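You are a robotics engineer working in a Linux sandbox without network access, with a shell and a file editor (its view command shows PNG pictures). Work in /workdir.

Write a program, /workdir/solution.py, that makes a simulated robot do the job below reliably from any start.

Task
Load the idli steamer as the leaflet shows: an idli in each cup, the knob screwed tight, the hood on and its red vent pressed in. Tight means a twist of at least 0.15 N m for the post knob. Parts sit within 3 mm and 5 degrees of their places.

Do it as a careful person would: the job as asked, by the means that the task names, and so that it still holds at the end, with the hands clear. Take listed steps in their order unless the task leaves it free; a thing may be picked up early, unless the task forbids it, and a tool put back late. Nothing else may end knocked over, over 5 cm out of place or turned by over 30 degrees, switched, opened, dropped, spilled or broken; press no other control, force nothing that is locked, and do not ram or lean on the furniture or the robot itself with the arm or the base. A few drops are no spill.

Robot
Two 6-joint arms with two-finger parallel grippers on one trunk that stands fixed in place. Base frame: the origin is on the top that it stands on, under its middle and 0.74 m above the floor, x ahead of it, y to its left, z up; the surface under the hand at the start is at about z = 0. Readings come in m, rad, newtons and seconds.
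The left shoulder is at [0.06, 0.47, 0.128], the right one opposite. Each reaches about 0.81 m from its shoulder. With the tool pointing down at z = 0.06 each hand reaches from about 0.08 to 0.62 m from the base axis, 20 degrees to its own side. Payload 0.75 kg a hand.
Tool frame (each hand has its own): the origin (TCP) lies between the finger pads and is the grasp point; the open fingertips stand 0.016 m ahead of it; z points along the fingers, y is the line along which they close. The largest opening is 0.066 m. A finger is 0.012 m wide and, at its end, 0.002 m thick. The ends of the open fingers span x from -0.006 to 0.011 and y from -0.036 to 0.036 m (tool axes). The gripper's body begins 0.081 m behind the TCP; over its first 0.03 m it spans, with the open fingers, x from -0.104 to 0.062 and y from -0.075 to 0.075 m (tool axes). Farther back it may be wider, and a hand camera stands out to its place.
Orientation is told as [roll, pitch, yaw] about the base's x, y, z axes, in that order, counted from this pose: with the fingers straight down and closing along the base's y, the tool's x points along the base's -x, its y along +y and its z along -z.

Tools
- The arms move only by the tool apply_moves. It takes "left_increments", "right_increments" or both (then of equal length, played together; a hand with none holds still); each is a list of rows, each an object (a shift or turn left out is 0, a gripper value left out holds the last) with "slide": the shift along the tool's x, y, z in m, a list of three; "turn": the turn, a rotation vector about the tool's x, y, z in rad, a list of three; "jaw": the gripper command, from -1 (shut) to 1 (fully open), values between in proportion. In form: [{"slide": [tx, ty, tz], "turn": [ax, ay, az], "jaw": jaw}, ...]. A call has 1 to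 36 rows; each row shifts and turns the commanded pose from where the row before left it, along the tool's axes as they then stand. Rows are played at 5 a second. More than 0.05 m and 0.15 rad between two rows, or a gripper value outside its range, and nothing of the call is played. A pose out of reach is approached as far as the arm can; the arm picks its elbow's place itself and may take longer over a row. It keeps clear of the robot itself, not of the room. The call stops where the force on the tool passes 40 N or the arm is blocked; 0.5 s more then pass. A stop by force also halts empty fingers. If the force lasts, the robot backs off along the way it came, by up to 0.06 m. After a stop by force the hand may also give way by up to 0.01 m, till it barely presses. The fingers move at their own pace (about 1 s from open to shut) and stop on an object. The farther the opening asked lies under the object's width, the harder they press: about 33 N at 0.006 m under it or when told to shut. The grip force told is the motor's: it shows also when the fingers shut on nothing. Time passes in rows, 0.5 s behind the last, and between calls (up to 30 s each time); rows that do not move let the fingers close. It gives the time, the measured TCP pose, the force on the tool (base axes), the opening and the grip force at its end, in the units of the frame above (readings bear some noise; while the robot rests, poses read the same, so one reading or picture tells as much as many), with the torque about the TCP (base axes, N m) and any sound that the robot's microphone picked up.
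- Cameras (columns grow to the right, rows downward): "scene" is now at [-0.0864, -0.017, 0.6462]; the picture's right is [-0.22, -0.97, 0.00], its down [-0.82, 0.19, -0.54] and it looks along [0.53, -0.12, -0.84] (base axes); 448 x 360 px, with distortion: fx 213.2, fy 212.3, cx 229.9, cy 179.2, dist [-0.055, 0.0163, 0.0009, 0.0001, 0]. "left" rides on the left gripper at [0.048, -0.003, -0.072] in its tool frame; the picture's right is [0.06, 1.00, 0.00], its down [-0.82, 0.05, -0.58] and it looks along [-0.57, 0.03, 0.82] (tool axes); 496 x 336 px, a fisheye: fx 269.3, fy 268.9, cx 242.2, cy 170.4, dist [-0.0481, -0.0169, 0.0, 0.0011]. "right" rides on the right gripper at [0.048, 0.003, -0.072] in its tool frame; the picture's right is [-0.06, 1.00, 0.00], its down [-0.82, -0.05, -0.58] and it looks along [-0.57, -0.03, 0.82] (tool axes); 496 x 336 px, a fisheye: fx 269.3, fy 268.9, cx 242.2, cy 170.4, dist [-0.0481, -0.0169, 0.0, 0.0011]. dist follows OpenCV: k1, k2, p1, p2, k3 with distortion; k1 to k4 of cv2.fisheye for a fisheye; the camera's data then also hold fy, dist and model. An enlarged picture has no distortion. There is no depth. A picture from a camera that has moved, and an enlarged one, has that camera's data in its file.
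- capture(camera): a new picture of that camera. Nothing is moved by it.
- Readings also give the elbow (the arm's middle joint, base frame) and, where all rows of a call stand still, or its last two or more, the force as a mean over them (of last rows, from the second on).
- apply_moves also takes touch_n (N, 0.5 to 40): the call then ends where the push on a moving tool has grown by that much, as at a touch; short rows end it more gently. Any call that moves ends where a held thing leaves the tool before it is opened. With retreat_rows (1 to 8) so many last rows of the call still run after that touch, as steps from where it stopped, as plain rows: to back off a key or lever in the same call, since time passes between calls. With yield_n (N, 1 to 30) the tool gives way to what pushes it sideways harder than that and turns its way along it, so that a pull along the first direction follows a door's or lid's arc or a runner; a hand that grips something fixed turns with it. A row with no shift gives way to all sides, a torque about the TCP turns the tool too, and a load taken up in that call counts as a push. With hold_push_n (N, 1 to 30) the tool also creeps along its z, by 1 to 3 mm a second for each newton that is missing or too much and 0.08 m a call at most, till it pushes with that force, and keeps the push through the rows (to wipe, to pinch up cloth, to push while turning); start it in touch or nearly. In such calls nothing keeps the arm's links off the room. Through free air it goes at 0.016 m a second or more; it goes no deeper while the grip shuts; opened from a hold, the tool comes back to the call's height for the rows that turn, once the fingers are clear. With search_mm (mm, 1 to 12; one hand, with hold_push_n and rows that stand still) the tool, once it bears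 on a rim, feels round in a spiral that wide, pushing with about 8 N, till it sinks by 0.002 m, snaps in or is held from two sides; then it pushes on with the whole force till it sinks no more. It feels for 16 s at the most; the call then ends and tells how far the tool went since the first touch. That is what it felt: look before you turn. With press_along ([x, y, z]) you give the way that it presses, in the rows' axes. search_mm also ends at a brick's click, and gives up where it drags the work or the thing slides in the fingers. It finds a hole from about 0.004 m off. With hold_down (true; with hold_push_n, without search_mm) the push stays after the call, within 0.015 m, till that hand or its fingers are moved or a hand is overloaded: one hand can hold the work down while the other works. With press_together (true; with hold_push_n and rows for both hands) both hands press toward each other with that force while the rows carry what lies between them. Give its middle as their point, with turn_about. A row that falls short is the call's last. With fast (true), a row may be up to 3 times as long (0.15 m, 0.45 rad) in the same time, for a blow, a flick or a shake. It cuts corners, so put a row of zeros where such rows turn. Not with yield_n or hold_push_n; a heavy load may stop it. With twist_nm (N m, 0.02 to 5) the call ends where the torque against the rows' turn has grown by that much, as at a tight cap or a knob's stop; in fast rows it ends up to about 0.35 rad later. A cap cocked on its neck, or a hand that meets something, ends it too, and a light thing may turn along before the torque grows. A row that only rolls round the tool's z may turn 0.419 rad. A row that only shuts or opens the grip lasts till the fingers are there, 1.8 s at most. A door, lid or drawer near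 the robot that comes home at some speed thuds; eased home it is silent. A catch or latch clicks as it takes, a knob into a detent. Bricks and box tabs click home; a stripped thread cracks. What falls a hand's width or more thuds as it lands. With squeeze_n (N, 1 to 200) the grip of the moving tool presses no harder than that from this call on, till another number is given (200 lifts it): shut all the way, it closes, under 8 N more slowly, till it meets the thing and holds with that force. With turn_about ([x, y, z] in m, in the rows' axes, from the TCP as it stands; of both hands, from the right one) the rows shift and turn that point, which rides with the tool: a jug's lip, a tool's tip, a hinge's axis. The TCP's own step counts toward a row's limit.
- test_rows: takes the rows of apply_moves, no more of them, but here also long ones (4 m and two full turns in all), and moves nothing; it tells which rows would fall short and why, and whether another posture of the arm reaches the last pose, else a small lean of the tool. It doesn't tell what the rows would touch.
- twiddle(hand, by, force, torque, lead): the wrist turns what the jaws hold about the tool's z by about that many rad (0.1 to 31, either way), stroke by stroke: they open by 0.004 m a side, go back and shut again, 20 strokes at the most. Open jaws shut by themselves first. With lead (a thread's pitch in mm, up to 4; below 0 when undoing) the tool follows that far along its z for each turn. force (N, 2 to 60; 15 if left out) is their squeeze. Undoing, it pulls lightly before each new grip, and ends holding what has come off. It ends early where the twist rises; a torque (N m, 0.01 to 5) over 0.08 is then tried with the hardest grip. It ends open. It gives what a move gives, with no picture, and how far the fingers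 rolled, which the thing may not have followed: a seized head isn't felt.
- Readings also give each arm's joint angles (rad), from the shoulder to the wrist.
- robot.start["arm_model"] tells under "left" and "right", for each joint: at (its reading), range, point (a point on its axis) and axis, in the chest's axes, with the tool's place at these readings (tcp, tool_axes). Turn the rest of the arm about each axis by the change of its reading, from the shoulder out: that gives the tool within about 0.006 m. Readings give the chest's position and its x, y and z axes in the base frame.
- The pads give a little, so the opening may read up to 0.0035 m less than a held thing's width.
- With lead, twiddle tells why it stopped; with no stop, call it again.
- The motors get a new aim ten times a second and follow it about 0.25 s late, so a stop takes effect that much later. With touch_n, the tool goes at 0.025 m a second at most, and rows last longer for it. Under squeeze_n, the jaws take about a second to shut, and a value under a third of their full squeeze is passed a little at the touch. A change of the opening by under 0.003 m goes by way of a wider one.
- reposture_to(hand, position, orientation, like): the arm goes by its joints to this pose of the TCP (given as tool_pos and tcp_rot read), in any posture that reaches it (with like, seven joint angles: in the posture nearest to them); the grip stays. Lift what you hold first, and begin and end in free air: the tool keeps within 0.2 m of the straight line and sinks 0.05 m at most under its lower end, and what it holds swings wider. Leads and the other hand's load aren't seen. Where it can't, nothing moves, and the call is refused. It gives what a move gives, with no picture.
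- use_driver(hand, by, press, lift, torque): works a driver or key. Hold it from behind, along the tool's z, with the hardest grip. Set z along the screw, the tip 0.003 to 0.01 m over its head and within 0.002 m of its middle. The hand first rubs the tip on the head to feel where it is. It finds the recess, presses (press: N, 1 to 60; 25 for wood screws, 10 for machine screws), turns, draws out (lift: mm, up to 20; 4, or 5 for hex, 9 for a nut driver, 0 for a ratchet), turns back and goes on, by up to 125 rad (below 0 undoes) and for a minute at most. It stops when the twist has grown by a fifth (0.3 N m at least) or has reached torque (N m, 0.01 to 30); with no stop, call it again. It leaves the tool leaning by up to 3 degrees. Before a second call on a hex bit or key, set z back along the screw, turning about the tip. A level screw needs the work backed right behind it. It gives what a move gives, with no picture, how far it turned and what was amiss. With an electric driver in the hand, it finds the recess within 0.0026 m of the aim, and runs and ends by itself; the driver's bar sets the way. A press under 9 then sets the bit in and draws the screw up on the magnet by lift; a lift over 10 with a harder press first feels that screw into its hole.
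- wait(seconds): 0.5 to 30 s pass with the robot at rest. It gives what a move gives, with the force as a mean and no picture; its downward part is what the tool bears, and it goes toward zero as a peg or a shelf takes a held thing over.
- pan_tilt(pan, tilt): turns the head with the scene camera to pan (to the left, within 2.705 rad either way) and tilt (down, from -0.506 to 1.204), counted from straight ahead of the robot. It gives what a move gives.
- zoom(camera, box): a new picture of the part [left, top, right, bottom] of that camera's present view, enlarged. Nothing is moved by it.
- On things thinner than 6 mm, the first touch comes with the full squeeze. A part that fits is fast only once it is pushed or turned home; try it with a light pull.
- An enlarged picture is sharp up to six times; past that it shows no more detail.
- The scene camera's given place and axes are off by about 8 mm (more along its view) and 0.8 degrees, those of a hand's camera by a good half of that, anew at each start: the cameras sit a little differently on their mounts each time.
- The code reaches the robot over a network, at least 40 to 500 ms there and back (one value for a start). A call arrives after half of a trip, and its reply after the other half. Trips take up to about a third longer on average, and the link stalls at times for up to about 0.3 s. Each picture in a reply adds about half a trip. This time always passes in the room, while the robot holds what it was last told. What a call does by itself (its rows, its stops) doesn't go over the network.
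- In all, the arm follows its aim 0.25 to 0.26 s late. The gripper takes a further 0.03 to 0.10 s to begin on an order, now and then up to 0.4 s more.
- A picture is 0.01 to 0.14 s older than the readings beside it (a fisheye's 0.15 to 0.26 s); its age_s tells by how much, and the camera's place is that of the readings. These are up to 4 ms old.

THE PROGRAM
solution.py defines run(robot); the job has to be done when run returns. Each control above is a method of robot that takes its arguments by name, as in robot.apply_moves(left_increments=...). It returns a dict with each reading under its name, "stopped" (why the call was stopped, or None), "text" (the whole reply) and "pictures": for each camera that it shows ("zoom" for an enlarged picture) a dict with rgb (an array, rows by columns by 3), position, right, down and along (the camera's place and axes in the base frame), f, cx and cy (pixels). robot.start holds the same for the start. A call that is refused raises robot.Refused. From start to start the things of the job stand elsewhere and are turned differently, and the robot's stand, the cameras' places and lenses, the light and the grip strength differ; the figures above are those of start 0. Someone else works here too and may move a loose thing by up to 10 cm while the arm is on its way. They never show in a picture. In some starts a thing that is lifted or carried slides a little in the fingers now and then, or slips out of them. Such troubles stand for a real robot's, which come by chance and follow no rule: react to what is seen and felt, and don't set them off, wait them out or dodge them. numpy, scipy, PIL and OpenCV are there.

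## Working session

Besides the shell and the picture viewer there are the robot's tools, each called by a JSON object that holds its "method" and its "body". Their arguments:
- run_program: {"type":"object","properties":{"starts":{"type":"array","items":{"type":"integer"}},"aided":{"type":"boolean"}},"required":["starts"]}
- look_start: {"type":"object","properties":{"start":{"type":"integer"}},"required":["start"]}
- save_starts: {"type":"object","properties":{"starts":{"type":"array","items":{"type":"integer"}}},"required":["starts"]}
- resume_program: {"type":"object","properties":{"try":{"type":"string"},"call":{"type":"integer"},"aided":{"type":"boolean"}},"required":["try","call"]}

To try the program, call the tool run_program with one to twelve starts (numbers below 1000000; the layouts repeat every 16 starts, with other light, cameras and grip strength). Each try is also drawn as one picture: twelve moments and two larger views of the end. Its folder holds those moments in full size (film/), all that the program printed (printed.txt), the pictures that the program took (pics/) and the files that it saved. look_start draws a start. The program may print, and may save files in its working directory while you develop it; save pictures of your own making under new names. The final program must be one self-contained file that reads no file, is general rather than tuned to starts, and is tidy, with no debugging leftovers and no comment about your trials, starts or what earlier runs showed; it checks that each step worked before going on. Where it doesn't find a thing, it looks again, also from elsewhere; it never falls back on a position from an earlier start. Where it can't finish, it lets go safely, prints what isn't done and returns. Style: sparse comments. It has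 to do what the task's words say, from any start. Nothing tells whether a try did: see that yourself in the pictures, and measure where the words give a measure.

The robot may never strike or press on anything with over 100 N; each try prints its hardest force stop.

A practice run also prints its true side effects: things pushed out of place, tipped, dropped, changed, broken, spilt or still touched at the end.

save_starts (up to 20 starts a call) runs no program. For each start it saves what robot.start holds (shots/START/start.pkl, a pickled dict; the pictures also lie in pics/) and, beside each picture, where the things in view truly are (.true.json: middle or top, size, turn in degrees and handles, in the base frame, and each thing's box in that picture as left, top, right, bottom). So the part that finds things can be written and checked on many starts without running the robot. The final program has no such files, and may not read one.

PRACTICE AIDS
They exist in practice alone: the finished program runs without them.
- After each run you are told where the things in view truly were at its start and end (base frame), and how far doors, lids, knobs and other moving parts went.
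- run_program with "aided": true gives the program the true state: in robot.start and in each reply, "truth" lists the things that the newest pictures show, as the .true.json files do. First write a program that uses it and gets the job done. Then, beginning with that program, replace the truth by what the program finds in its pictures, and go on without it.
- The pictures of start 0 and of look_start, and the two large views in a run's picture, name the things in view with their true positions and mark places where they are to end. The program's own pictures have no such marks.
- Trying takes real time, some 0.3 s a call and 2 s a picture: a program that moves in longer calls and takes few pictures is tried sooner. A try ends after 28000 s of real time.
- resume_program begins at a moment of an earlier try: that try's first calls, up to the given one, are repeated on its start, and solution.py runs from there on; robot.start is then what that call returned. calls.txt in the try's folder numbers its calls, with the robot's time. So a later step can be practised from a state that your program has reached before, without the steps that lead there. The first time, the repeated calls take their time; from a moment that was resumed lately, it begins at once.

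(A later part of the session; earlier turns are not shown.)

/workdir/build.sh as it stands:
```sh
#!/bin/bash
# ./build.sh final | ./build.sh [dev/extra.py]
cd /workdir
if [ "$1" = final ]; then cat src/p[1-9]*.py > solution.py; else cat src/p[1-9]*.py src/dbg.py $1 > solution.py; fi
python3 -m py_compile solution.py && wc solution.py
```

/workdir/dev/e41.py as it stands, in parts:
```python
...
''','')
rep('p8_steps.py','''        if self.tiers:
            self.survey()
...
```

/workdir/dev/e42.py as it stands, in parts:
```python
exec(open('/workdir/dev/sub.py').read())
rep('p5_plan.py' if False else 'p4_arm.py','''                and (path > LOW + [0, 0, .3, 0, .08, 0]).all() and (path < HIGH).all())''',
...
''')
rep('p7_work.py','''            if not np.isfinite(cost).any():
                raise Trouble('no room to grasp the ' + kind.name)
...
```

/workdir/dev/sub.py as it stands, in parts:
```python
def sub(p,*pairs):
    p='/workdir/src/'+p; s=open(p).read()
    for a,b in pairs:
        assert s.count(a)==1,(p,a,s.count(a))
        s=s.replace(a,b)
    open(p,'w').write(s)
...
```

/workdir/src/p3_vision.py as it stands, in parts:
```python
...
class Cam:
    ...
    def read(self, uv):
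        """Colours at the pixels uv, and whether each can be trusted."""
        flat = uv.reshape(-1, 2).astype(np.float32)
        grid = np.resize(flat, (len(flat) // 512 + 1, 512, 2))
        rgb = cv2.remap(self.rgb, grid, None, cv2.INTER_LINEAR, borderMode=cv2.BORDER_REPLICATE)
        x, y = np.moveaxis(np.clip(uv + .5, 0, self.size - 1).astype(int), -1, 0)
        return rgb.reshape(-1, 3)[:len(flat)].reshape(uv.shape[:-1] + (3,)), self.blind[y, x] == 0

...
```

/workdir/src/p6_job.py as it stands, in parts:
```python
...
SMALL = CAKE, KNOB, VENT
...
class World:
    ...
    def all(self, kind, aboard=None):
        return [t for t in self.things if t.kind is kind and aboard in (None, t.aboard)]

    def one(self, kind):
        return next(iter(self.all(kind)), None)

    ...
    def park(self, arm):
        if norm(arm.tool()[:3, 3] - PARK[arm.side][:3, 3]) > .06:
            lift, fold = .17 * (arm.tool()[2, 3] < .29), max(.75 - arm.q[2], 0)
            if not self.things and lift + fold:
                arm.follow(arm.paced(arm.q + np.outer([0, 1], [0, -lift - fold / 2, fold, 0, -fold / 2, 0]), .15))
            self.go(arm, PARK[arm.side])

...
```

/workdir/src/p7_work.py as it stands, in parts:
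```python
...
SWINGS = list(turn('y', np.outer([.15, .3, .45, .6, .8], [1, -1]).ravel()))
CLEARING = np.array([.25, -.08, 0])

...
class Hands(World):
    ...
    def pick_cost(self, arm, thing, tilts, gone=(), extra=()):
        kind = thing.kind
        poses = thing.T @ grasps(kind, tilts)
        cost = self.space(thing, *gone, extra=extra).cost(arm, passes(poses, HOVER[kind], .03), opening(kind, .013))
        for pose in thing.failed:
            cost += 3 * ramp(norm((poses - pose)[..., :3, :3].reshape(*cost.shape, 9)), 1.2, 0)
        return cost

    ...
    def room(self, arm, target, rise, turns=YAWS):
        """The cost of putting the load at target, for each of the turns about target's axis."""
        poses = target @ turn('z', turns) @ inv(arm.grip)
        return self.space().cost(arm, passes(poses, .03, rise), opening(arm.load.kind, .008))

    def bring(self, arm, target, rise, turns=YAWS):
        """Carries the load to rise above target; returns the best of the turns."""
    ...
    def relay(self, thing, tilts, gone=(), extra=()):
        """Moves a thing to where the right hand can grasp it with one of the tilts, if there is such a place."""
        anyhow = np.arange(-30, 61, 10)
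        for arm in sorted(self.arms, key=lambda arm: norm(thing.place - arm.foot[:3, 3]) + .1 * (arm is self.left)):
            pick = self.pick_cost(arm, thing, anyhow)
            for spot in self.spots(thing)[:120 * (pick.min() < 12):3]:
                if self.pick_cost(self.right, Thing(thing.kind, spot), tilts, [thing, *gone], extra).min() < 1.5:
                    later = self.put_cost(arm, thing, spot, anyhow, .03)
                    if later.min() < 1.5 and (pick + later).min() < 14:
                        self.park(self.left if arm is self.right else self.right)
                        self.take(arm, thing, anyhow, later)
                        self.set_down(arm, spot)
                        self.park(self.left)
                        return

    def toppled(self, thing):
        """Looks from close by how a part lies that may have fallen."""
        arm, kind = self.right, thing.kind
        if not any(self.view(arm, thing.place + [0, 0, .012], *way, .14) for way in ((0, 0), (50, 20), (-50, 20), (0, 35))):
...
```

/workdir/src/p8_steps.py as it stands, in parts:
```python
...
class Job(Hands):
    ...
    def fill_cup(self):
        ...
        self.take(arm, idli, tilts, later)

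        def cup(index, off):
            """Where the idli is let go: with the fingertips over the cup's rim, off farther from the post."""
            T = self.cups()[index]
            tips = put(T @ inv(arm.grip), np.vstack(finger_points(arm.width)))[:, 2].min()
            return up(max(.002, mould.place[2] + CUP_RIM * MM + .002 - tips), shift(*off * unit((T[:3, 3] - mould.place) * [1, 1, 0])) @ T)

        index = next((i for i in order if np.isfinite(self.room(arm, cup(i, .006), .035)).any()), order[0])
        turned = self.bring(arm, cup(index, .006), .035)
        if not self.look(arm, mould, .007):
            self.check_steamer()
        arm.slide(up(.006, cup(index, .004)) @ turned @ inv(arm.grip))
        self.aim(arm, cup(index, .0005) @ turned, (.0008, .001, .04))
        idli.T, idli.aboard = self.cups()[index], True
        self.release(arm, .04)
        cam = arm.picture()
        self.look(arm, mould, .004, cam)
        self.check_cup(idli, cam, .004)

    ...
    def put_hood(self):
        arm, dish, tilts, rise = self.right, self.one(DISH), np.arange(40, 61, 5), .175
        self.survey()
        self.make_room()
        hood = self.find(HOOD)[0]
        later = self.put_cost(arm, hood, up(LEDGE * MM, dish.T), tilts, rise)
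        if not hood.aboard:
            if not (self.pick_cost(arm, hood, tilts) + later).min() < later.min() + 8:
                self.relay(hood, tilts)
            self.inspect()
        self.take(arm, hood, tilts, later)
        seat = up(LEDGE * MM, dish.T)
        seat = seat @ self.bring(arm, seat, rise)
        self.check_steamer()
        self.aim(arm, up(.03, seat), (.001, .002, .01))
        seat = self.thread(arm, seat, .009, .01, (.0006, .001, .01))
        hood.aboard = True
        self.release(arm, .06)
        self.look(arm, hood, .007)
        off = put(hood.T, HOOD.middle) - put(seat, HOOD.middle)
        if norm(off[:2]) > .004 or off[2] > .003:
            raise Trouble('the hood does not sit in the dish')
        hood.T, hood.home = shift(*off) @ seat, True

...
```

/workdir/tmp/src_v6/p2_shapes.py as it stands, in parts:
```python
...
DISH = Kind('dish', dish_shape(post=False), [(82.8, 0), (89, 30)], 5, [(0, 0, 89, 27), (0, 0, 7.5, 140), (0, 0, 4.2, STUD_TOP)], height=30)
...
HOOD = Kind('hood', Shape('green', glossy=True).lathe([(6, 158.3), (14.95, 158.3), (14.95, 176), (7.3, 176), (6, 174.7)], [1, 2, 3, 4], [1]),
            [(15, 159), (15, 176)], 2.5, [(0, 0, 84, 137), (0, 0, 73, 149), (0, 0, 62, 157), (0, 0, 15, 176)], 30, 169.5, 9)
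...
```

```bash
cd /workdir && cat > tmp/e.py <<'E'
exec(open('/workdir/dev/sub.py').read())
sub('p8_steps.py',
("""        index = next((i for i in order if np.isfinite(self.room(arm, cup(i, .006), .035)).any()), order[0])
        turned = self.bring(arm, cup(index, .006), .035)
""","""        index, off = min(itertools.product(order, (.006, .003, 0)),
                         key=lambda way: self.room(arm, cup(*way), .035).min() - 400 * way[1] + 40 * order.index(way[0]))
        turned = self.bring(arm, cup(index, off), .035)
"""),
("cup(index, .004)) @ turned","cup(index, .7 * off)) @ turned"),
("arm, dish, tilts, rise = self.right, self.one(DISH), np.arange(40, 61, 5), .175","arm, dish, tilts, rise = self.right, self.one(DISH), HOOD_TILTS, .175"))
sub('p7_work.py',
("CLEARING = ","HOOD_TILTS = np.arange(40, 61, 5)\nCLEARING = "),
("""                        self.park(self.left)
                        return
""","""                        self.park(self.left)
                        return
        for hood in self.all(HOOD, aboard=False) if thing.kind in SMALL else ():        # it may be what hems the thing in
            if self.pick_cost(self.right, thing, anyhow).min() > 12 > self.pick_cost(self.right, thing, anyhow, [hood]).min():
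                self.relay(hood, HOOD_TILTS)
"""))
E
python3 tmp/e.py; for s in 137 174 74 99 170; do OMP_NUM_THREADS=1 timeout 200 python3 dev/dry2.py c $s $((s+1)) 4 | cut -c1-260; grep -E "relay (hood|knob)|set_down right" tmp/dryc/dbg.txt | cut -c1-100|tail -3; done
```

```text
137 ok 455s cpu 12 dish[ 322 -108]>[ 355 -120]@19 mould[417 226]>[329 232]@13 hood[456  52]>[374  79]@2 vent[ 462 -223]>[ 477 -287]@1 | 
   3.8   > relay knob[73. 28.  0.]   
  14.6    > set_down right [204. -52.   0.]
174 ok 439s cpu 11 hood[465  49]>[539  82]@19 idli[  93 -194]>[   5 -190]@17 dish[ 330 -111]>[356 -45]@14 idli[ 125 -354]>[ 220 -331]@10 | 
74 FAIL 4 352s cpu 13 dish[ 377 -159]>[ 396 -184]@19 mould[446 168]>[481 194]@19 knob[ 523 -156]>[ 487 -111]@4 | set knob: there is no room to grasp the knob
 342.2   > relay knob[ 487. -111.    0.] 
 347.8   > relay knob[ 487. -111.    0.] 
 349.8   > relay knob[ 487. -111.    0.] 
99 ok 498s cpu 14 mould[420 265]>[413 217]@19 idli[  53 -176]>[  -3 -192]@18 knob[ 482 -145]>[446 -64]@4 vent[ 90 -27]>[111  -2]@1 | set knob: there is no room to grasp the knob
 371.2     > set_down right [225.  53.   0.]
 386.2   > relay knob[446. -64.   0.] 
 399.6    > set_down right [162. -94.   0.]
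170 FAIL 4 350s cpu 14 idli[ 244 -534]>[ 209 -517]@19 idli[ 514 -515]>[ 472 -525]@19 vent[  21 -297]>[  65 -272]@19 knob[ 523 -156]>[478 -99]@4 | set knob: there is no room to grasp the knob
 340.2   > relay knob[478. -99.   0.] 
 345.8   > relay knob[478. -99.   0.] 
 347.8   > relay knob[478. -99.   0.] 
```

```bash
cd /workdir && ./build.sh && cp -r src tmp/src_v7
```

```text
  2008  12821 104674 solution.py
```

{"method": "run_program", "body": {"starts": [209,211,212,213,214,215,219,220,221,1022,1015,1030], "aided": true}}

```text
start 209: the program ran to its end; ended at 1068 s after 621 calls; force stops 0; side effects: none; picture: runs/034_start209/film.png
truly, at the start (base frame, m): steamer dish middle [0.375, -0.16, 0.079], turned -90.0 degrees; idli mould middle [0.279, 0.01, 0.021], turned -90.0 degrees; idli middle [0.521, -0.497, 0.011], turned -162.0 degrees; idli middle [0.24, -0.46, 0.015], turned 162.0 degrees; idli middle [0.065, -0.185, 0.011], turned -143.0 degrees; idli mould middle [0.3, 0.167, 0.021], turned -55.0 degrees; idli middle [0.512, -0.184, 0.011], turned 76.0 degrees; idli middle [0.264, -0.324, 0.015], turned -99.0 degrees; idli middle [0.44, -0.392, 0.015], turned -91.0 degrees; idli mould middle [0.463, 0.194, 0.021], turned -100.0 degrees; idli middle [0.338, -0.416, 0.015], turned 102.0 degrees; idli middle [0.528, -0.375, 0.011], turned -79.0 degrees; idli middle [0.412, -0.311, 0.016], turned -141.0 degrees; steamer hood middle [0.51, 0.0, 0.088], turned -90.0 degrees; post knob middle [0.221, -0.097, 0.011], turned -2.0 degrees; steam vent middle [0.157, -0.087, 0.012], turned 61.0 degrees
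truly, at the end (base frame, m): steamer dish middle [0.346, -0.147, 0.079], turned -93.0 degrees; idli mould middle [0.34, -0.147, 0.041], turned -93.0 degrees; idli middle [0.303, -0.144, 0.034], turned -111.0 degrees; idli middle [0.37, -0.11, 0.118], turned 51.0 degrees; idli middle [0.369, -0.111, 0.076], turned -139.0 degrees; idli mould middle [0.34, -0.147, 0.083], turned -94.0 degrees; idli middle [0.369, -0.111, 0.034], turned -71.0 degrees; idli middle [0.303, -0.144, 0.118], turned -107.0 degrees; idli middle [0.303, -0.144, 0.076], turned -63.0 degrees; idli mould middle [0.349, -0.142, 0.125], turned 146.0 degrees; idli middle [0.365, -0.186, 0.118], turned 166.0 degrees; idli middle [0.366, -0.186, 0.034], turned -35.0 degrees; idli middle [0.365, -0.185, 0.076], turned -97.0 degrees; steamer hood middle [0.345, -0.147, 0.11], turned -93.0 degrees; post knob middle [0.346, -0.147, 0.157], turned -86.0 degrees; steam vent middle [0.345, -0.147, 0.2], turned 40.0 degrees
calibrate: something was moved while the cameras were checked

start 211: the program ran to its end; ended at 936 s after 557 calls; force stops 0; side effects: none; picture: runs/034_start211/film.png
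truly, at the start (base frame, m): steamer dish middle [0.345, -0.12, 0.079], turned -91.0 degrees; idli mould middle [0.242, 0.058, 0.021], turned -89.0 degrees; idli middle [0.206, -0.35, 0.015], turned -96.0 degrees; idli middle [0.366, -0.449, 0.015], turned 34.0 degrees; idli middle [0.055, -0.177, 0.011], turned 95.0 degrees; idli mould middle [0.25, 0.217, 0.021], turned -55.0 degrees; idli middle [0.085, -0.298, 0.011], turned 143.0 degrees; idli middle [0.29, -0.365, 0.015], turned -90.0 degrees; idli middle [0.227, -0.446, 0.015], turned 25.0 degrees; idli mould middle [0.419, 0.264, 0.021], turned -98.0 degrees; idli middle [-0.009, -0.317, 0.011], turned 121.0 degrees; idli middle [0.368, -0.365, 0.015], turned -90.0 degrees; idli middle [0.466, -0.334, 0.011], turned 35.0 degrees; steamer hood middle [0.46, 0.05, 0.088], turned -90.0 degrees; post knob middle [0.484, -0.147, 0.011], turned -91.0 degrees; steam vent middle [0.092, -0.028, 0.012], turned -61.0 degrees
truly, at the end (base frame, m): steamer dish middle [0.338, -0.127, 0.079], turned -92.0 degrees; idli mould middle [0.333, -0.126, 0.041], turned -93.0 degrees; idli middle [0.295, -0.124, 0.034], turned -8.0 degrees; idli middle [0.357, -0.165, 0.076], turned 109.0 degrees; idli middle [0.294, -0.124, 0.076], turned 33.0 degrees; idli mould middle [0.332, -0.127, 0.083], turned -93.0 degrees; idli middle [0.294, -0.125, 0.118], turned -174.0 degrees; idli middle [0.359, -0.165, 0.118], turned -3.0 degrees; idli middle [0.362, -0.09, 0.118], turned -93.0 degrees; idli mould middle [0.341, -0.122, 0.125], turned 147.0 degrees; idli middle [0.358, -0.165, 0.034], turned -1.0 degrees; idli middle [0.361, -0.09, 0.034], turned -143.0 degrees; steamer hood middle [0.337, -0.127, 0.11], turned -93.0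 degrees; post knob middle [0.338, -0.127, 0.157], turned -9.0 degrees; steam vent middle [0.337, -0.127, 0.2], turned -131.0 degrees; filter lid middle [0.255, 0.395, 0.014], turned -90.0 degrees

start 212: the program ran to its end; ended at 1257 s after 620 calls; force stops 0; side effects: none; picture: runs/034_start212/film.png
truly, at the start (base frame, m): steamer dish middle [0.375, -0.11, 0.079], turned -90.0 degrees; idli mould middle [0.279, 0.06, 0.021], turned -90.0 degrees; idli middle [0.058, -0.322, 0.011], turned -55.0 degrees; idli middle [0.258, -0.412, 0.015], turned -57.0 degrees; idli middle [0.153, -0.352, 0.011], turned -173.0 degrees; idli mould middle [0.3, 0.217, 0.021], turned -55.0 degrees; idli middle [0.51, -0.208, 0.011], turned -8.0 degrees; idli middle [0.287, -0.277, 0.015], turned 163.0 degrees; idli middle [0.394, -0.276, 0.015], turned 161.0 degrees; idli mould middle [0.465, 0.227, 0.021], turned -110.0 degrees; idli middle [0.519, -0.429, 0.011], turned 66.0 degrees; idli middle [0.52, -0.297, 0.011], turned 71.0 degrees; idli middle [0.419, -0.461, 0.015], turned 2.0 degrees; steamer hood middle [0.51, 0.05, 0.088], turned -90.0 degrees; post knob middle [0.144, -0.24, 0.011], turned 142.0 degrees; steam vent middle [0.529, -0.145, 0.012], turned -178.0 degrees
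truly, at the end (base frame, m): steamer dish middle [0.366, -0.119, 0.079], turned -89.0 degrees; idli mould middle [0.36, -0.119, 0.041], turned -90.0 degrees; idli middle [0.388, -0.081, 0.118], turned 108.0 degrees; idli middle [0.388, -0.156, 0.118], turned -98.0 degrees; idli middle [0.323, -0.118, 0.118], turned 118.0 degrees; idli mould middle [0.36, -0.12, 0.083], turned -90.0 degrees; idli middle [0.322, -0.119, 0.034], turned 10.0 degrees; idli middle [0.387, -0.156, 0.076], turned -148.0 degrees; idli mould middle [0.36, -0.119, 0.125], turned -90.0 degrees; idli middle [0.387, -0.156, 0.034], turned 112.0 degrees; idli middle [0.321, -0.119, 0.076], turned 54.0 degrees; steamer hood middle [0.366, -0.119, 0.11], turned -108.0 degrees; post knob middle [0.366, -0.119, 0.157], turned 106.0 degrees; steam vent middle [0.366, -0.119, 0.2], turned -112.0 degrees; filter lid middle [0.305, 0.395, 0.014], turned -90.0 degrees; steel platter middle [0.34, -0.365, 0.006], turned -90.0 degrees
stack mould: the mould is not in the fingers

start 213: the program ran to its end; ended at 1014 s after 586 calls; force stops 0; side effects: none; picture: runs/034_start213/film.png
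truly, at the start (base frame, m): steamer dish middle [0.375, -0.16, 0.079], turned -90.0 degrees; idli mould middle [0.279, 0.01, 0.021], turned -90.0 degrees; idli middle [0.245, -0.327, 0.015], turned -89.0 degrees; idli middle [0.219, -0.496, 0.016], turned -56.0 degrees; idli middle [0.099, -0.174, 0.011], turned -145.0 degrees; idli mould middle [0.3, 0.167, 0.021], turned -55.0 degrees; idli middle [0.398, -0.335, 0.015], turned -149.0 degrees; idli middle [0.167, -0.294, 0.013], turned -114.0 degrees; idli middle [0.316, -0.453, 0.015], turned -84.0 degrees; idli mould middle [0.467, 0.193, 0.021], turned -97.0 degrees; idli middle [0.509, -0.406, 0.011], turned 97.0 degrees; idli middle [0.408, -0.472, 0.015], turned -101.0 degrees; idli middle [0.511, -0.536, 0.011], turned -57.0 degrees; steamer hood middle [0.51, 0.0, 0.088], turned -90.0 degrees; post knob middle [0.23, -0.152, 0.011], turned -37.0 degrees; steam vent middle [0.522, -0.194, 0.012], turned -12.0 degrees
truly, at the end (base frame, m): steamer dish middle [0.366, -0.163, 0.079], turned -89.0 degrees; idli mould middle [0.359, -0.163, 0.041], turned -90.0 degrees; idli middle [0.387, -0.201, 0.034], turned -133.0 degrees; idli middle [0.387, -0.124, 0.118], turned -154.0 degrees; idli middle [0.322, -0.162, 0.076], turned 172.0 degrees; idli mould middle [0.36, -0.163, 0.083], turned -90.0 degrees; idli middle [0.321, -0.162, 0.034], turned -133.0 degrees; idli middle [0.387, -0.2, 0.076], turned 175.0 degrees; idli middle [0.322, -0.161, 0.118], turned -54.0 degrees; idli mould middle [0.368, -0.158, 0.125], turned 150.0 degrees; idli middle [0.387, -0.2, 0.118], turned -151.0 degrees; idli middle [0.387, -0.125, 0.034], turned 161.0 degrees; idli middle [0.389, -0.126, 0.076], turned 43.0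 degrees; steamer hood middle [0.366, -0.163, 0.11], turned -91.0 degrees; post knob middle [0.366, -0.163, 0.157], turned -147.0 degrees; steam vent middle [0.366, -0.163, 0.2], turned 0.0 degrees
fill cup: the idli is not where it was

start 214: the program ran to its end; ended at 1050 s after 570 calls; force stops 0; side effects: none; picture: runs/034_start214/film.png
truly, at the start (base frame, m): steamer dish middle [0.325, -0.11, 0.079], turned -90.0 degrees; idli mould middle [0.229, 0.06, 0.021], turned -90.0 degrees; idli middle [0.308, -0.277, 0.015], turned 50.0 degrees; idli middle [0.084, -0.164, 0.011], turned 148.0 degrees; idli middle [0.014, -0.262, 0.011], turned -161.0 degrees; idli mould middle [0.25, 0.217, 0.021], turned -55.0 degrees; idli middle [0.459, -0.258, 0.011], turned 5.0 degrees; idli middle [0.29, -0.365, 0.015], turned -90.0 degrees; idli middle [0.393, -0.442, 0.015], turned -118.0 degrees; idli mould middle [0.42, 0.244, 0.021], turned -102.0 degrees; idli middle [0.445, -0.35, 0.013], turned -29.0 degrees; idli middle [0.135, -0.305, 0.013], turned 71.0 degrees; idli middle [0.472, -0.108, 0.011], turned 14.0 degrees; steamer hood middle [0.46, 0.05, 0.088], turned -90.0 degrees; post knob middle [0.076, -0.071, 0.011], turned -108.0 degrees; steam vent middle [0.155, -0.077, 0.012], turned -151.0 degrees
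truly, at the end (base frame, m): steamer dish middle [0.323, -0.117, 0.079], turned -92.0 degrees; idli mould middle [0.317, -0.117, 0.041], turned -93.0 degrees; idli middle [0.344, -0.155, 0.118], turned 82.0 degrees; idli middle [0.279, -0.114, 0.076], turned 96.0 degrees; idli middle [0.348, -0.079, 0.118], turned -14.0 degrees; idli mould middle [0.317, -0.117, 0.083], turned -93.0 degrees; idli middle [0.343, -0.156, 0.034], turned 30.0 degrees; idli middle [0.342, -0.156, 0.076], turned -50.0 degrees; idli mould middle [0.327, -0.112, 0.125], turned 147.0 degrees; idli middle [0.28, -0.115, 0.034], turned -5.0 degrees; idli middle [0.281, -0.115, 0.118], turned 137.0 degrees; steamer hood middle [0.323, -0.117, 0.11], turned -91.0 degrees; post knob middle [0.323, -0.117, 0.157], turned -62.0 degrees; steam vent middle [0.323, -0.117, 0.2], turned -152.0 degrees; filter lid middle [0.255, 0.395, 0.014], turned -90.0 degrees; steel platter middle [0.29, -0.365, 0.006], turned -90.0 degrees

start 215: the program ran to its end; ended at 1142 s after 575 calls; force stops 0; side effects: none; picture: runs/034_start215/film.png
truly, at the start (base frame, m): steamer dish middle [0.325, -0.11, 0.079], turned -90.0 degrees; idli mould middle [0.229, 0.06, 0.021], turned -90.0 degrees; idli middle [0.325, -0.452, 0.015], turned 159.0 degrees; idli middle [0.182, -0.068, 0.011], turned -178.0 degrees; idli middle [0.012, -0.227, 0.011], turned -124.0 degrees; idli mould middle [0.25, 0.217, 0.021], turned -55.0 degrees; idli middle [0.467, -0.32, 0.011], turned -25.0 degrees; idli middle [0.29, -0.365, 0.015], turned -90.0 degrees; idli middle [0.194, -0.426, 0.015], turned 74.0 degrees; idli mould middle [0.415, 0.227, 0.021], turned -110.0 degrees; idli middle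 [0.101, -0.181, 0.011], turned 64.0 degrees; idli middle [0.446, -0.416, 0.013], turned -23.0 degrees; idli middle [0.298, -0.283, 0.015], turned -170.0 degrees; steamer hood middle [0.46, 0.05, 0.088], turned -90.0 degrees; post knob middle [0.083, -0.078, 0.011], turned -36.0 degrees; steam vent middle [0.336, 0.06, 0.012], turned 33.0 degrees
truly, at the end (base frame, m): steamer dish middle [0.325, -0.124, 0.079], turned -97.0 degrees; idli mould middle [0.319, -0.123, 0.041], turned -97.0 degrees; idli middle [0.341, -0.163, 0.118], turned -132.0 degrees; idli middle [0.351, -0.09, 0.034], turned -56.0 degrees; idli middle [0.282, -0.117, 0.118], turned 157.0 degrees; idli mould middle [0.319, -0.123, 0.083], turned -98.0 degrees; idli middle [0.341, -0.164, 0.034], turned 10.0 degrees; idli middle [0.352, -0.089, 0.118], turned -52.0 degrees; idli mould middle [0.329, -0.119, 0.125], turned 142.0 degrees; idli middle [0.283, -0.118, 0.076], turned 4.0 degrees; idli middle [0.282, -0.118, 0.034], turned 37.0 degrees; idli middle [0.342, -0.165, 0.076], turned -124.0 degrees; steamer hood middle [0.325, -0.124, 0.11], turned -86.0 degrees; post knob middle [0.325, -0.124, 0.157], turned -94.0 degrees; steam vent middle [0.325, -0.124, 0.2], turned 82.0 degrees; filter lid middle [0.255, 0.395, 0.014], turned -90.0 degrees

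start 219: the program ran to its end; ended at 1067 s after 648 calls; force stops 0; side effects: none; picture: runs/034_start219/film.png
truly, at the start (base frame, m): steamer dish middle [0.325, -0.11, 0.079], turned -90.0 degrees; idli mould middle [0.229, 0.06, 0.021], turned -90.0 degrees; idli middle [0.186, -0.261, 0.016], turned 13.0 degrees; idli middle [0.084, -0.07, 0.011], turned -174.0 degrees; idli middle [0.005, -0.291, 0.011], turned -5.0 degrees; idli mould middle [0.25, 0.217, 0.021], turned -55.0 degrees; idli middle [0.456, -0.487, 0.011], turned 38.0 degrees; idli middle [0.208, -0.341, 0.015], turned 95.0 degrees; idli middle [0.1, -0.324, 0.011], turned -4.0 degrees; idli mould middle [0.423, 0.237, 0.021], turned -82.0 degrees; idli middle [0.286, -0.363, 0.015], turned 116.0 degrees; idli middle [0.469, -0.261, 0.011], turned -154.0 degrees; idli middle [0.271, -0.45, 0.015], turned -3.0 degrees; steamer hood middle [0.46, 0.05, 0.088], turned -90.0 degrees; post knob middle [0.164, -0.048, 0.011], turned 5.0 degrees; steam vent middle [0.093, -0.233, 0.012], turned 23.0 degrees
truly, at the end (base frame, m): steamer dish middle [0.325, -0.113, 0.079], turned -93.0 degrees; idli mould middle [0.319, -0.112, 0.041], turned -94.0 degrees; idli middle [0.344, -0.151, 0.076], turned -52.0 degrees; idli middle [0.347, -0.076, 0.034], turned -72.0 degrees; idli middle [0.282, -0.109, 0.118], turned -121.0 degrees; idli mould middle [0.319, -0.112, 0.083], turned -94.0 degrees; idli middle [0.282, -0.109, 0.034], turned 115.0 degrees; idli middle [0.349, -0.076, 0.118], turned -57.0 degrees; idli middle [0.28, -0.11, 0.076], turned 42.0 degrees; idli mould middle [0.32, -0.112, 0.125], turned -94.0 degrees; idli middle [0.348, -0.077, 0.076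], turned 179.0 degrees; idli middle [0.344, -0.151, 0.034], turned -123.0 degrees; idli middle [0.344, -0.151, 0.118], turned -23.0 degrees; steamer hood middle [0.325, -0.113, 0.11], turned -88.0 degrees; post knob middle [0.325, -0.113, 0.157], turned -34.0 degrees; steam vent middle [0.325, -0.113, 0.2], turned 114.0 degrees
calibrate: something was moved while the cameras were checked
put hood: the hood does not sit in the dish

start 220: the program ran to its end; ended at 987 s after 573 calls; force stops 0; side effects: none; picture: runs/034_start220/film.png
truly, at the start (base frame, m): steamer dish middle [0.312, -0.123, 0.079], turned -90.0 degrees; idli mould middle [0.209, 0.056, 0.021], turned -92.0 degrees; idli middle [0.033, -0.13, 0.011], turned -167.0 degrees; idli middle [0.206, -0.379, 0.015], turned -92.0 degrees; idli middle [0.244, -0.458, 0.015], turned -92.0 degrees; idli mould middle [0.25, 0.217, 0.021], turned -55.0 degrees; idli middle [0.149, -0.078, 0.011], turned 120.0 degrees; idli middle [0.216, -0.282, 0.015], turned 107.0 degrees; idli middle [0.437, -0.449, 0.013], turned 128.0 degrees; idli mould middle [0.415, 0.227, 0.021], turned -110.0 degrees; idli middle [0.305, -0.278, 0.016], turned -75.0 degrees; idli middle [0.454, -0.2, 0.011], turned 153.0 degrees; idli middle [0.333, -0.455, 0.015], turned -55.0 degrees; steamer hood middle [0.46, 0.05, 0.088], turned -90.0 degrees; post knob middle [0.084, -0.23, 0.011], turned 159.0 degrees; steam vent middle [0.083, -0.314, 0.012], turned 2.0 degrees
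truly, at the end (base frame, m): steamer dish middle [0.296, -0.133, 0.079], turned -86.0 degrees; idli mould middle [0.289, -0.134, 0.041], turned -86.0 degrees; idli middle [0.319, -0.168, 0.076], turned 171.0 degrees; idli middle [0.252, -0.137, 0.118], turned -130.0 degrees; idli middle [0.314, -0.094, 0.118], turned 167.0 degrees; idli mould middle [0.29, -0.134, 0.083], turned -87.0 degrees; idli middle [0.32, -0.169, 0.034], turned 109.0 degrees; idli middle [0.251, -0.135, 0.034], turned -158.0 degrees; idli mould middle [0.298, -0.128, 0.125], turned 155.0 degrees; idli middle [0.252, -0.135, 0.076], turned -73.0 degrees; idli middle [0.321, -0.168, 0.118], turned 35.0 degrees; steamer hood middle [0.295, -0.134, 0.11], turned -83.0 degrees; post knob middle [0.296, -0.133, 0.157], turned 123.0 degrees; steam vent middle [0.295, -0.134, 0.2], turned 103.0 degrees; filter lid middle [0.255, 0.395, 0.014], turned -90.0 degrees; steel platter middle [0.284, -0.381, 0.006], turned -92.0 degrees

start 221: the program ran to its end; ended at 977 s after 608 calls; force stops 0; side effects: none; picture: runs/034_start221/film.png
truly, at the start (base frame, m): steamer dish middle [0.375, -0.16, 0.079], turned -90.0 degrees; idli mould middle [0.279, 0.01, 0.021], turned -90.0 degrees; idli middle [0.176, -0.308, 0.013], turned -175.0 degrees; idli middle [0.308, -0.326, 0.016], turned 54.0 degrees; idli middle [0.512, -0.536, 0.011], turned -76.0 degrees; idli mould middle [0.3, 0.167, 0.021], turned -55.0 degrees; idli middle [0.515, -0.338, 0.011], turned 50.0 degrees; idli middle [0.266, -0.445, 0.015], turned -8.0 degrees; idli middle [0.338, -0.508, 0.015], turned -88.0 degrees; idli mould middle [0.469, 0.195, 0.021], turned -101.0 degrees; idli middle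 [0.508, -0.188, 0.011], turned 85.0 degrees; idli middle [0.504, -0.429, 0.011], turned 133.0 degrees; idli middle [0.39, -0.431, 0.015], turned -17.0 degrees; steamer hood middle [0.51, 0.0, 0.088], turned -90.0 degrees; post knob middle [0.149, -0.137, 0.011], turned 160.0 degrees; steam vent middle [0.16, 0.051, 0.012], turned -144.0 degrees
truly, at the end (base frame, m): steamer dish middle [0.369, -0.163, 0.079], turned -94.0 degrees; idli mould middle [0.364, -0.162, 0.041], turned -95.0 degrees; idli middle [0.328, -0.159, 0.118], turned -124.0 degrees; idli middle [0.393, -0.127, 0.076], turned 104.0 degrees; idli middle [0.327, -0.159, 0.034], turned -30.0 degrees; idli mould middle [0.363, -0.163, 0.083], turned -94.0 degrees; idli middle [0.394, -0.128, 0.034], turned -70.0 degrees; idli middle [0.395, -0.126, 0.118], turned -127.0 degrees; idli middle [0.388, -0.201, 0.118], turned -6.0 degrees; idli mould middle [0.372, -0.158, 0.125], turned 146.0 degrees; idli middle [0.388, -0.202, 0.034], turned 126.0 degrees; idli middle [0.327, -0.16, 0.076], turned 114.0 degrees; idli middle [0.388, -0.201, 0.076], turned 51.0 degrees; steamer hood middle [0.37, -0.163, 0.11], turned -95.0 degrees; post knob middle [0.369, -0.163, 0.157], turned 118.0 degrees; steam vent middle [0.37, -0.163, 0.2], turned -174.0 degrees
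fill cup: the idli is not in the fingers

start 1022: the program ran to its end; ended at 1086 s after 664 calls; force stops 0; side effects: none; picture: runs/034_start1022/film.png
truly, at the start (base frame, m): steamer dish middle [0.325, -0.11, 0.079], turned -90.0 degrees; idli mould middle [0.229, 0.06, 0.021], turned -90.0 degrees; idli middle [0.202, -0.468, 0.015], turned -6.0 degrees; idli middle [0.121, -0.354, 0.011], turned 63.0 degrees; idli middle [0.088, -0.194, 0.011], turned -157.0 degrees; idli mould middle [0.25, 0.217, 0.021], turned -55.0 degrees; idli middle [0.226, -0.262, 0.015], turned 121.0 degrees; idli middle [0.452, -0.478, 0.011], turned -171.0 degrees; idli middle [0.464, -0.159, 0.011], turned 87.0 degrees; idli mould middle [0.427, 0.227, 0.021], turned -97.0 degrees; idli middle [0.342, -0.348, 0.015], turned -27.0 degrees; idli middle [0.31, -0.466, 0.015], turned 85.0 degrees; idli middle [0.47, -0.301, 0.011], turned 73.0 degrees; steamer hood middle [0.46, 0.05, 0.088], turned -90.0 degrees; post knob middle [0.086, -0.078, 0.011], turned 77.0 degrees; steam vent middle [0.191, -0.078, 0.012], turned -13.0 degrees
truly, at the end (base frame, m): steamer dish middle [0.325, -0.112, 0.079], turned -91.0 degrees; idli mould middle [0.328, -0.107, 0.041], turned 148.0 degrees; idli middle [0.349, -0.075, 0.118], turned -115.0 degrees; idli middle [0.284, -0.11, 0.118], turned 164.0 degrees; idli middle [0.282, -0.11, 0.076], turned 141.0 degrees; idli mould middle [0.319, -0.112, 0.083], turned -92.0 degrees; idli middle [0.349, -0.075, 0.076], turned 153.0 degrees; idli middle [0.282, -0.11, 0.034], turned -129.0 degrees; idli mould middle [0.328, -0.106, 0.125], turned 148.0 degrees; idli middle [0.346, -0.15, 0.076], turned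 31.0 degrees; idli middle [0.346, -0.15, 0.118], turned 179.0 degrees; idli middle [0.346, -0.148, 0.034], turned 113.0 degrees; steamer hood middle [0.325, -0.112, 0.11], turned -91.0 degrees; post knob middle [0.325, -0.112, 0.157], turned 28.0 degrees; steam vent middle [0.325, -0.112, 0.2], turned -4.0 degrees; filter lid middle [0.255, 0.395, 0.014], turned -90.0 degrees
stack mould: the mould is not where it was
fill cup: the right arm was stopped: stopped in row 8 (right hand): the held thing left the tool; the commanded pose is now the measured one
put aside: the idli is not in the fingers

start 1015: the program ran to its end; ended at 1106 s after 613 calls; force stops 0; side effects: none; picture: runs/034_start1015/film.png
truly, at the start (base frame, m): steamer dish middle [0.325, -0.11, 0.079], turned -90.0 degrees; idli mould middle [0.229, 0.06, 0.021], turned -90.0 degrees; idli middle [0.325, -0.452, 0.015], turned 159.0 degrees; idli middle [0.182, -0.068, 0.011], turned -178.0 degrees; idli middle [0.012, -0.227, 0.011], turned -124.0 degrees; idli mould middle [0.25, 0.217, 0.021], turned -55.0 degrees; idli middle [0.467, -0.32, 0.011], turned -25.0 degrees; idli middle [0.29, -0.365, 0.015], turned -90.0 degrees; idli middle [0.194, -0.426, 0.015], turned 74.0 degrees; idli mould middle [0.415, 0.227, 0.021], turned -110.0 degrees; idli middle [0.101, -0.181, 0.011], turned 64.0 degrees; idli middle [0.446, -0.416, 0.013], turned -23.0 degrees; idli middle [0.298, -0.283, 0.015], turned -170.0 degrees; steamer hood middle [0.46, 0.05, 0.088], turned -90.0 degrees; post knob middle [0.083, -0.078, 0.011], turned -36.0 degrees; steam vent middle [0.336, 0.06, 0.012], turned 33.0 degrees
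truly, at the end (base frame, m): steamer dish middle [0.322, -0.112, 0.079], turned -90.0 degrees; idli mould middle [0.316, -0.112, 0.041], turned -91.0 degrees; idli middle [0.343, -0.149, 0.118], turned -117.0 degrees; idli middle [0.343, -0.074, 0.034], turned -57.0 degrees; idli middle [0.279, -0.11, 0.118], turned 163.0 degrees; idli mould middle [0.316, -0.112, 0.083], turned -91.0 degrees; idli middle [0.343, -0.149, 0.034], turned 17.0 degrees; idli middle [0.345, -0.074, 0.118], turned -47.0 degrees; idli mould middle [0.325, -0.107, 0.125], turned 149.0 degrees; idli middle [0.278, -0.111, 0.076], turned 14.0 degrees; idli middle [0.278, -0.111, 0.034], turned 21.0 degrees; idli middle [0.343, -0.151, 0.076], turned -126.0 degrees; steamer hood middle [0.322, -0.112, 0.11], turned -62.0 degrees; post knob middle [0.322, -0.112, 0.157], turned -80.0 degrees; steam vent middle [0.322, -0.112, 0.2], turned 93.0 degrees; filter lid middle [0.255, 0.395, 0.014], turned -90.0 degrees
put hood: the fingers did not get round the hood

start 1030: the program ran to its end; ended at 1091 s after 682 calls; force stops 3, the hardest at 43 N; side effects: none; picture: runs/034_start1030/film.png
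truly, at the start (base frame, m): steamer dish middle [0.325, -0.11, 0.079], turned -90.0 degrees; idli mould middle [0.229, 0.06, 0.021], turned -90.0 degrees; idli middle [0.308, -0.277, 0.015], turned 50.0 degrees; idli middle [0.084, -0.164, 0.011], turned 148.0 degrees; idli middle [0.014, -0.262, 0.011], turned -161.0 degrees; idli mould middle [0.25, 0.217, 0.021], turned -55.0 degrees; idli middle [0.459, -0.258, 0.011], turned 5.0 degrees; idli middle [0.29, -0.365, 0.015], turned -90.0 degrees; idli middle [0.393, -0.442, 0.015], turned -118.0 degrees; idli mould middle [0.42, 0.244, 0.021], turned -102.0 degrees; idli middle [0.445, -0.35, 0.013], turned -29.0 degrees; idli middle [0.135, -0.305, 0.013], turned 71.0 degrees; idli middle [0.472, -0.108, 0.011], turned 14.0 degrees; steamer hood middle [0.46, 0.05, 0.088], turned -90.0 degrees; post knob middle [0.076, -0.071, 0.011], turned -108.0 degrees; steam vent middle [0.155, -0.077, 0.012], turned -151.0 degrees
truly, at the end (base frame, m): steamer dish middle [0.328, -0.102, 0.079], turned -92.0 degrees; idli mould middle [0.322, -0.101, 0.042], turned -92.0 degrees; idli middle [0.348, -0.139, 0.076], turned 91.0 degrees; idli middle [0.284, -0.099, 0.118], turned -135.0 degrees; idli mould middle [0.33, -0.106, 0.085], turned 28.0 degrees; idli middle [0.348, -0.14, 0.118], turned -23.0 degrees; idli middle [0.284, -0.098, 0.035], turned -74.0 degrees; idli mould middle [0.33, -0.097, 0.127], turned 148.0 degrees; idli middle [0.348, -0.138, 0.035], turned -6.0 degrees; idli middle [0.285, -0.099, 0.077], turned 133.0 degrees; steamer hood middle [0.46, 0.05, 0.088], turned -90.0 degrees; post knob middle [0.076, -0.071, 0.011], turned -108.0 degrees; steam vent middle [0.155, -0.077, 0.012],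 turned -151.0 degrees; filter lid middle [0.255, 0.395, 0.014], turned -90.0 degrees; steel platter middle [0.29, -0.365, 0.006], turned -90.0 degrees; tap top middle [0.335, 0.55, 0.016], turned -90.0 degrees
fill cup: the right arm was stopped: stopped in row 36 (right hand): the held thing left the tool; the commanded pose is now the measured one
put aside: the idli is not in the fingers
fill cup: the idli is not where it was
fill cup: the idli is not where it was
stack mould: the mould does not go down the post
stack mould: the mould does not go down the post
stack mould: the mould does not go down the post
fill cup: the idli is not where it was
fill cup: no idli was found
fill cup: the idli is not where it was
fill cup: there is no room to grasp the idli
fill cup: no idli was found
fill cup: the idli is not where it was
fill cup: the idli is not where it was
Not done: fill cup, check tier, set knob, screw knob, put hood, press vent
```

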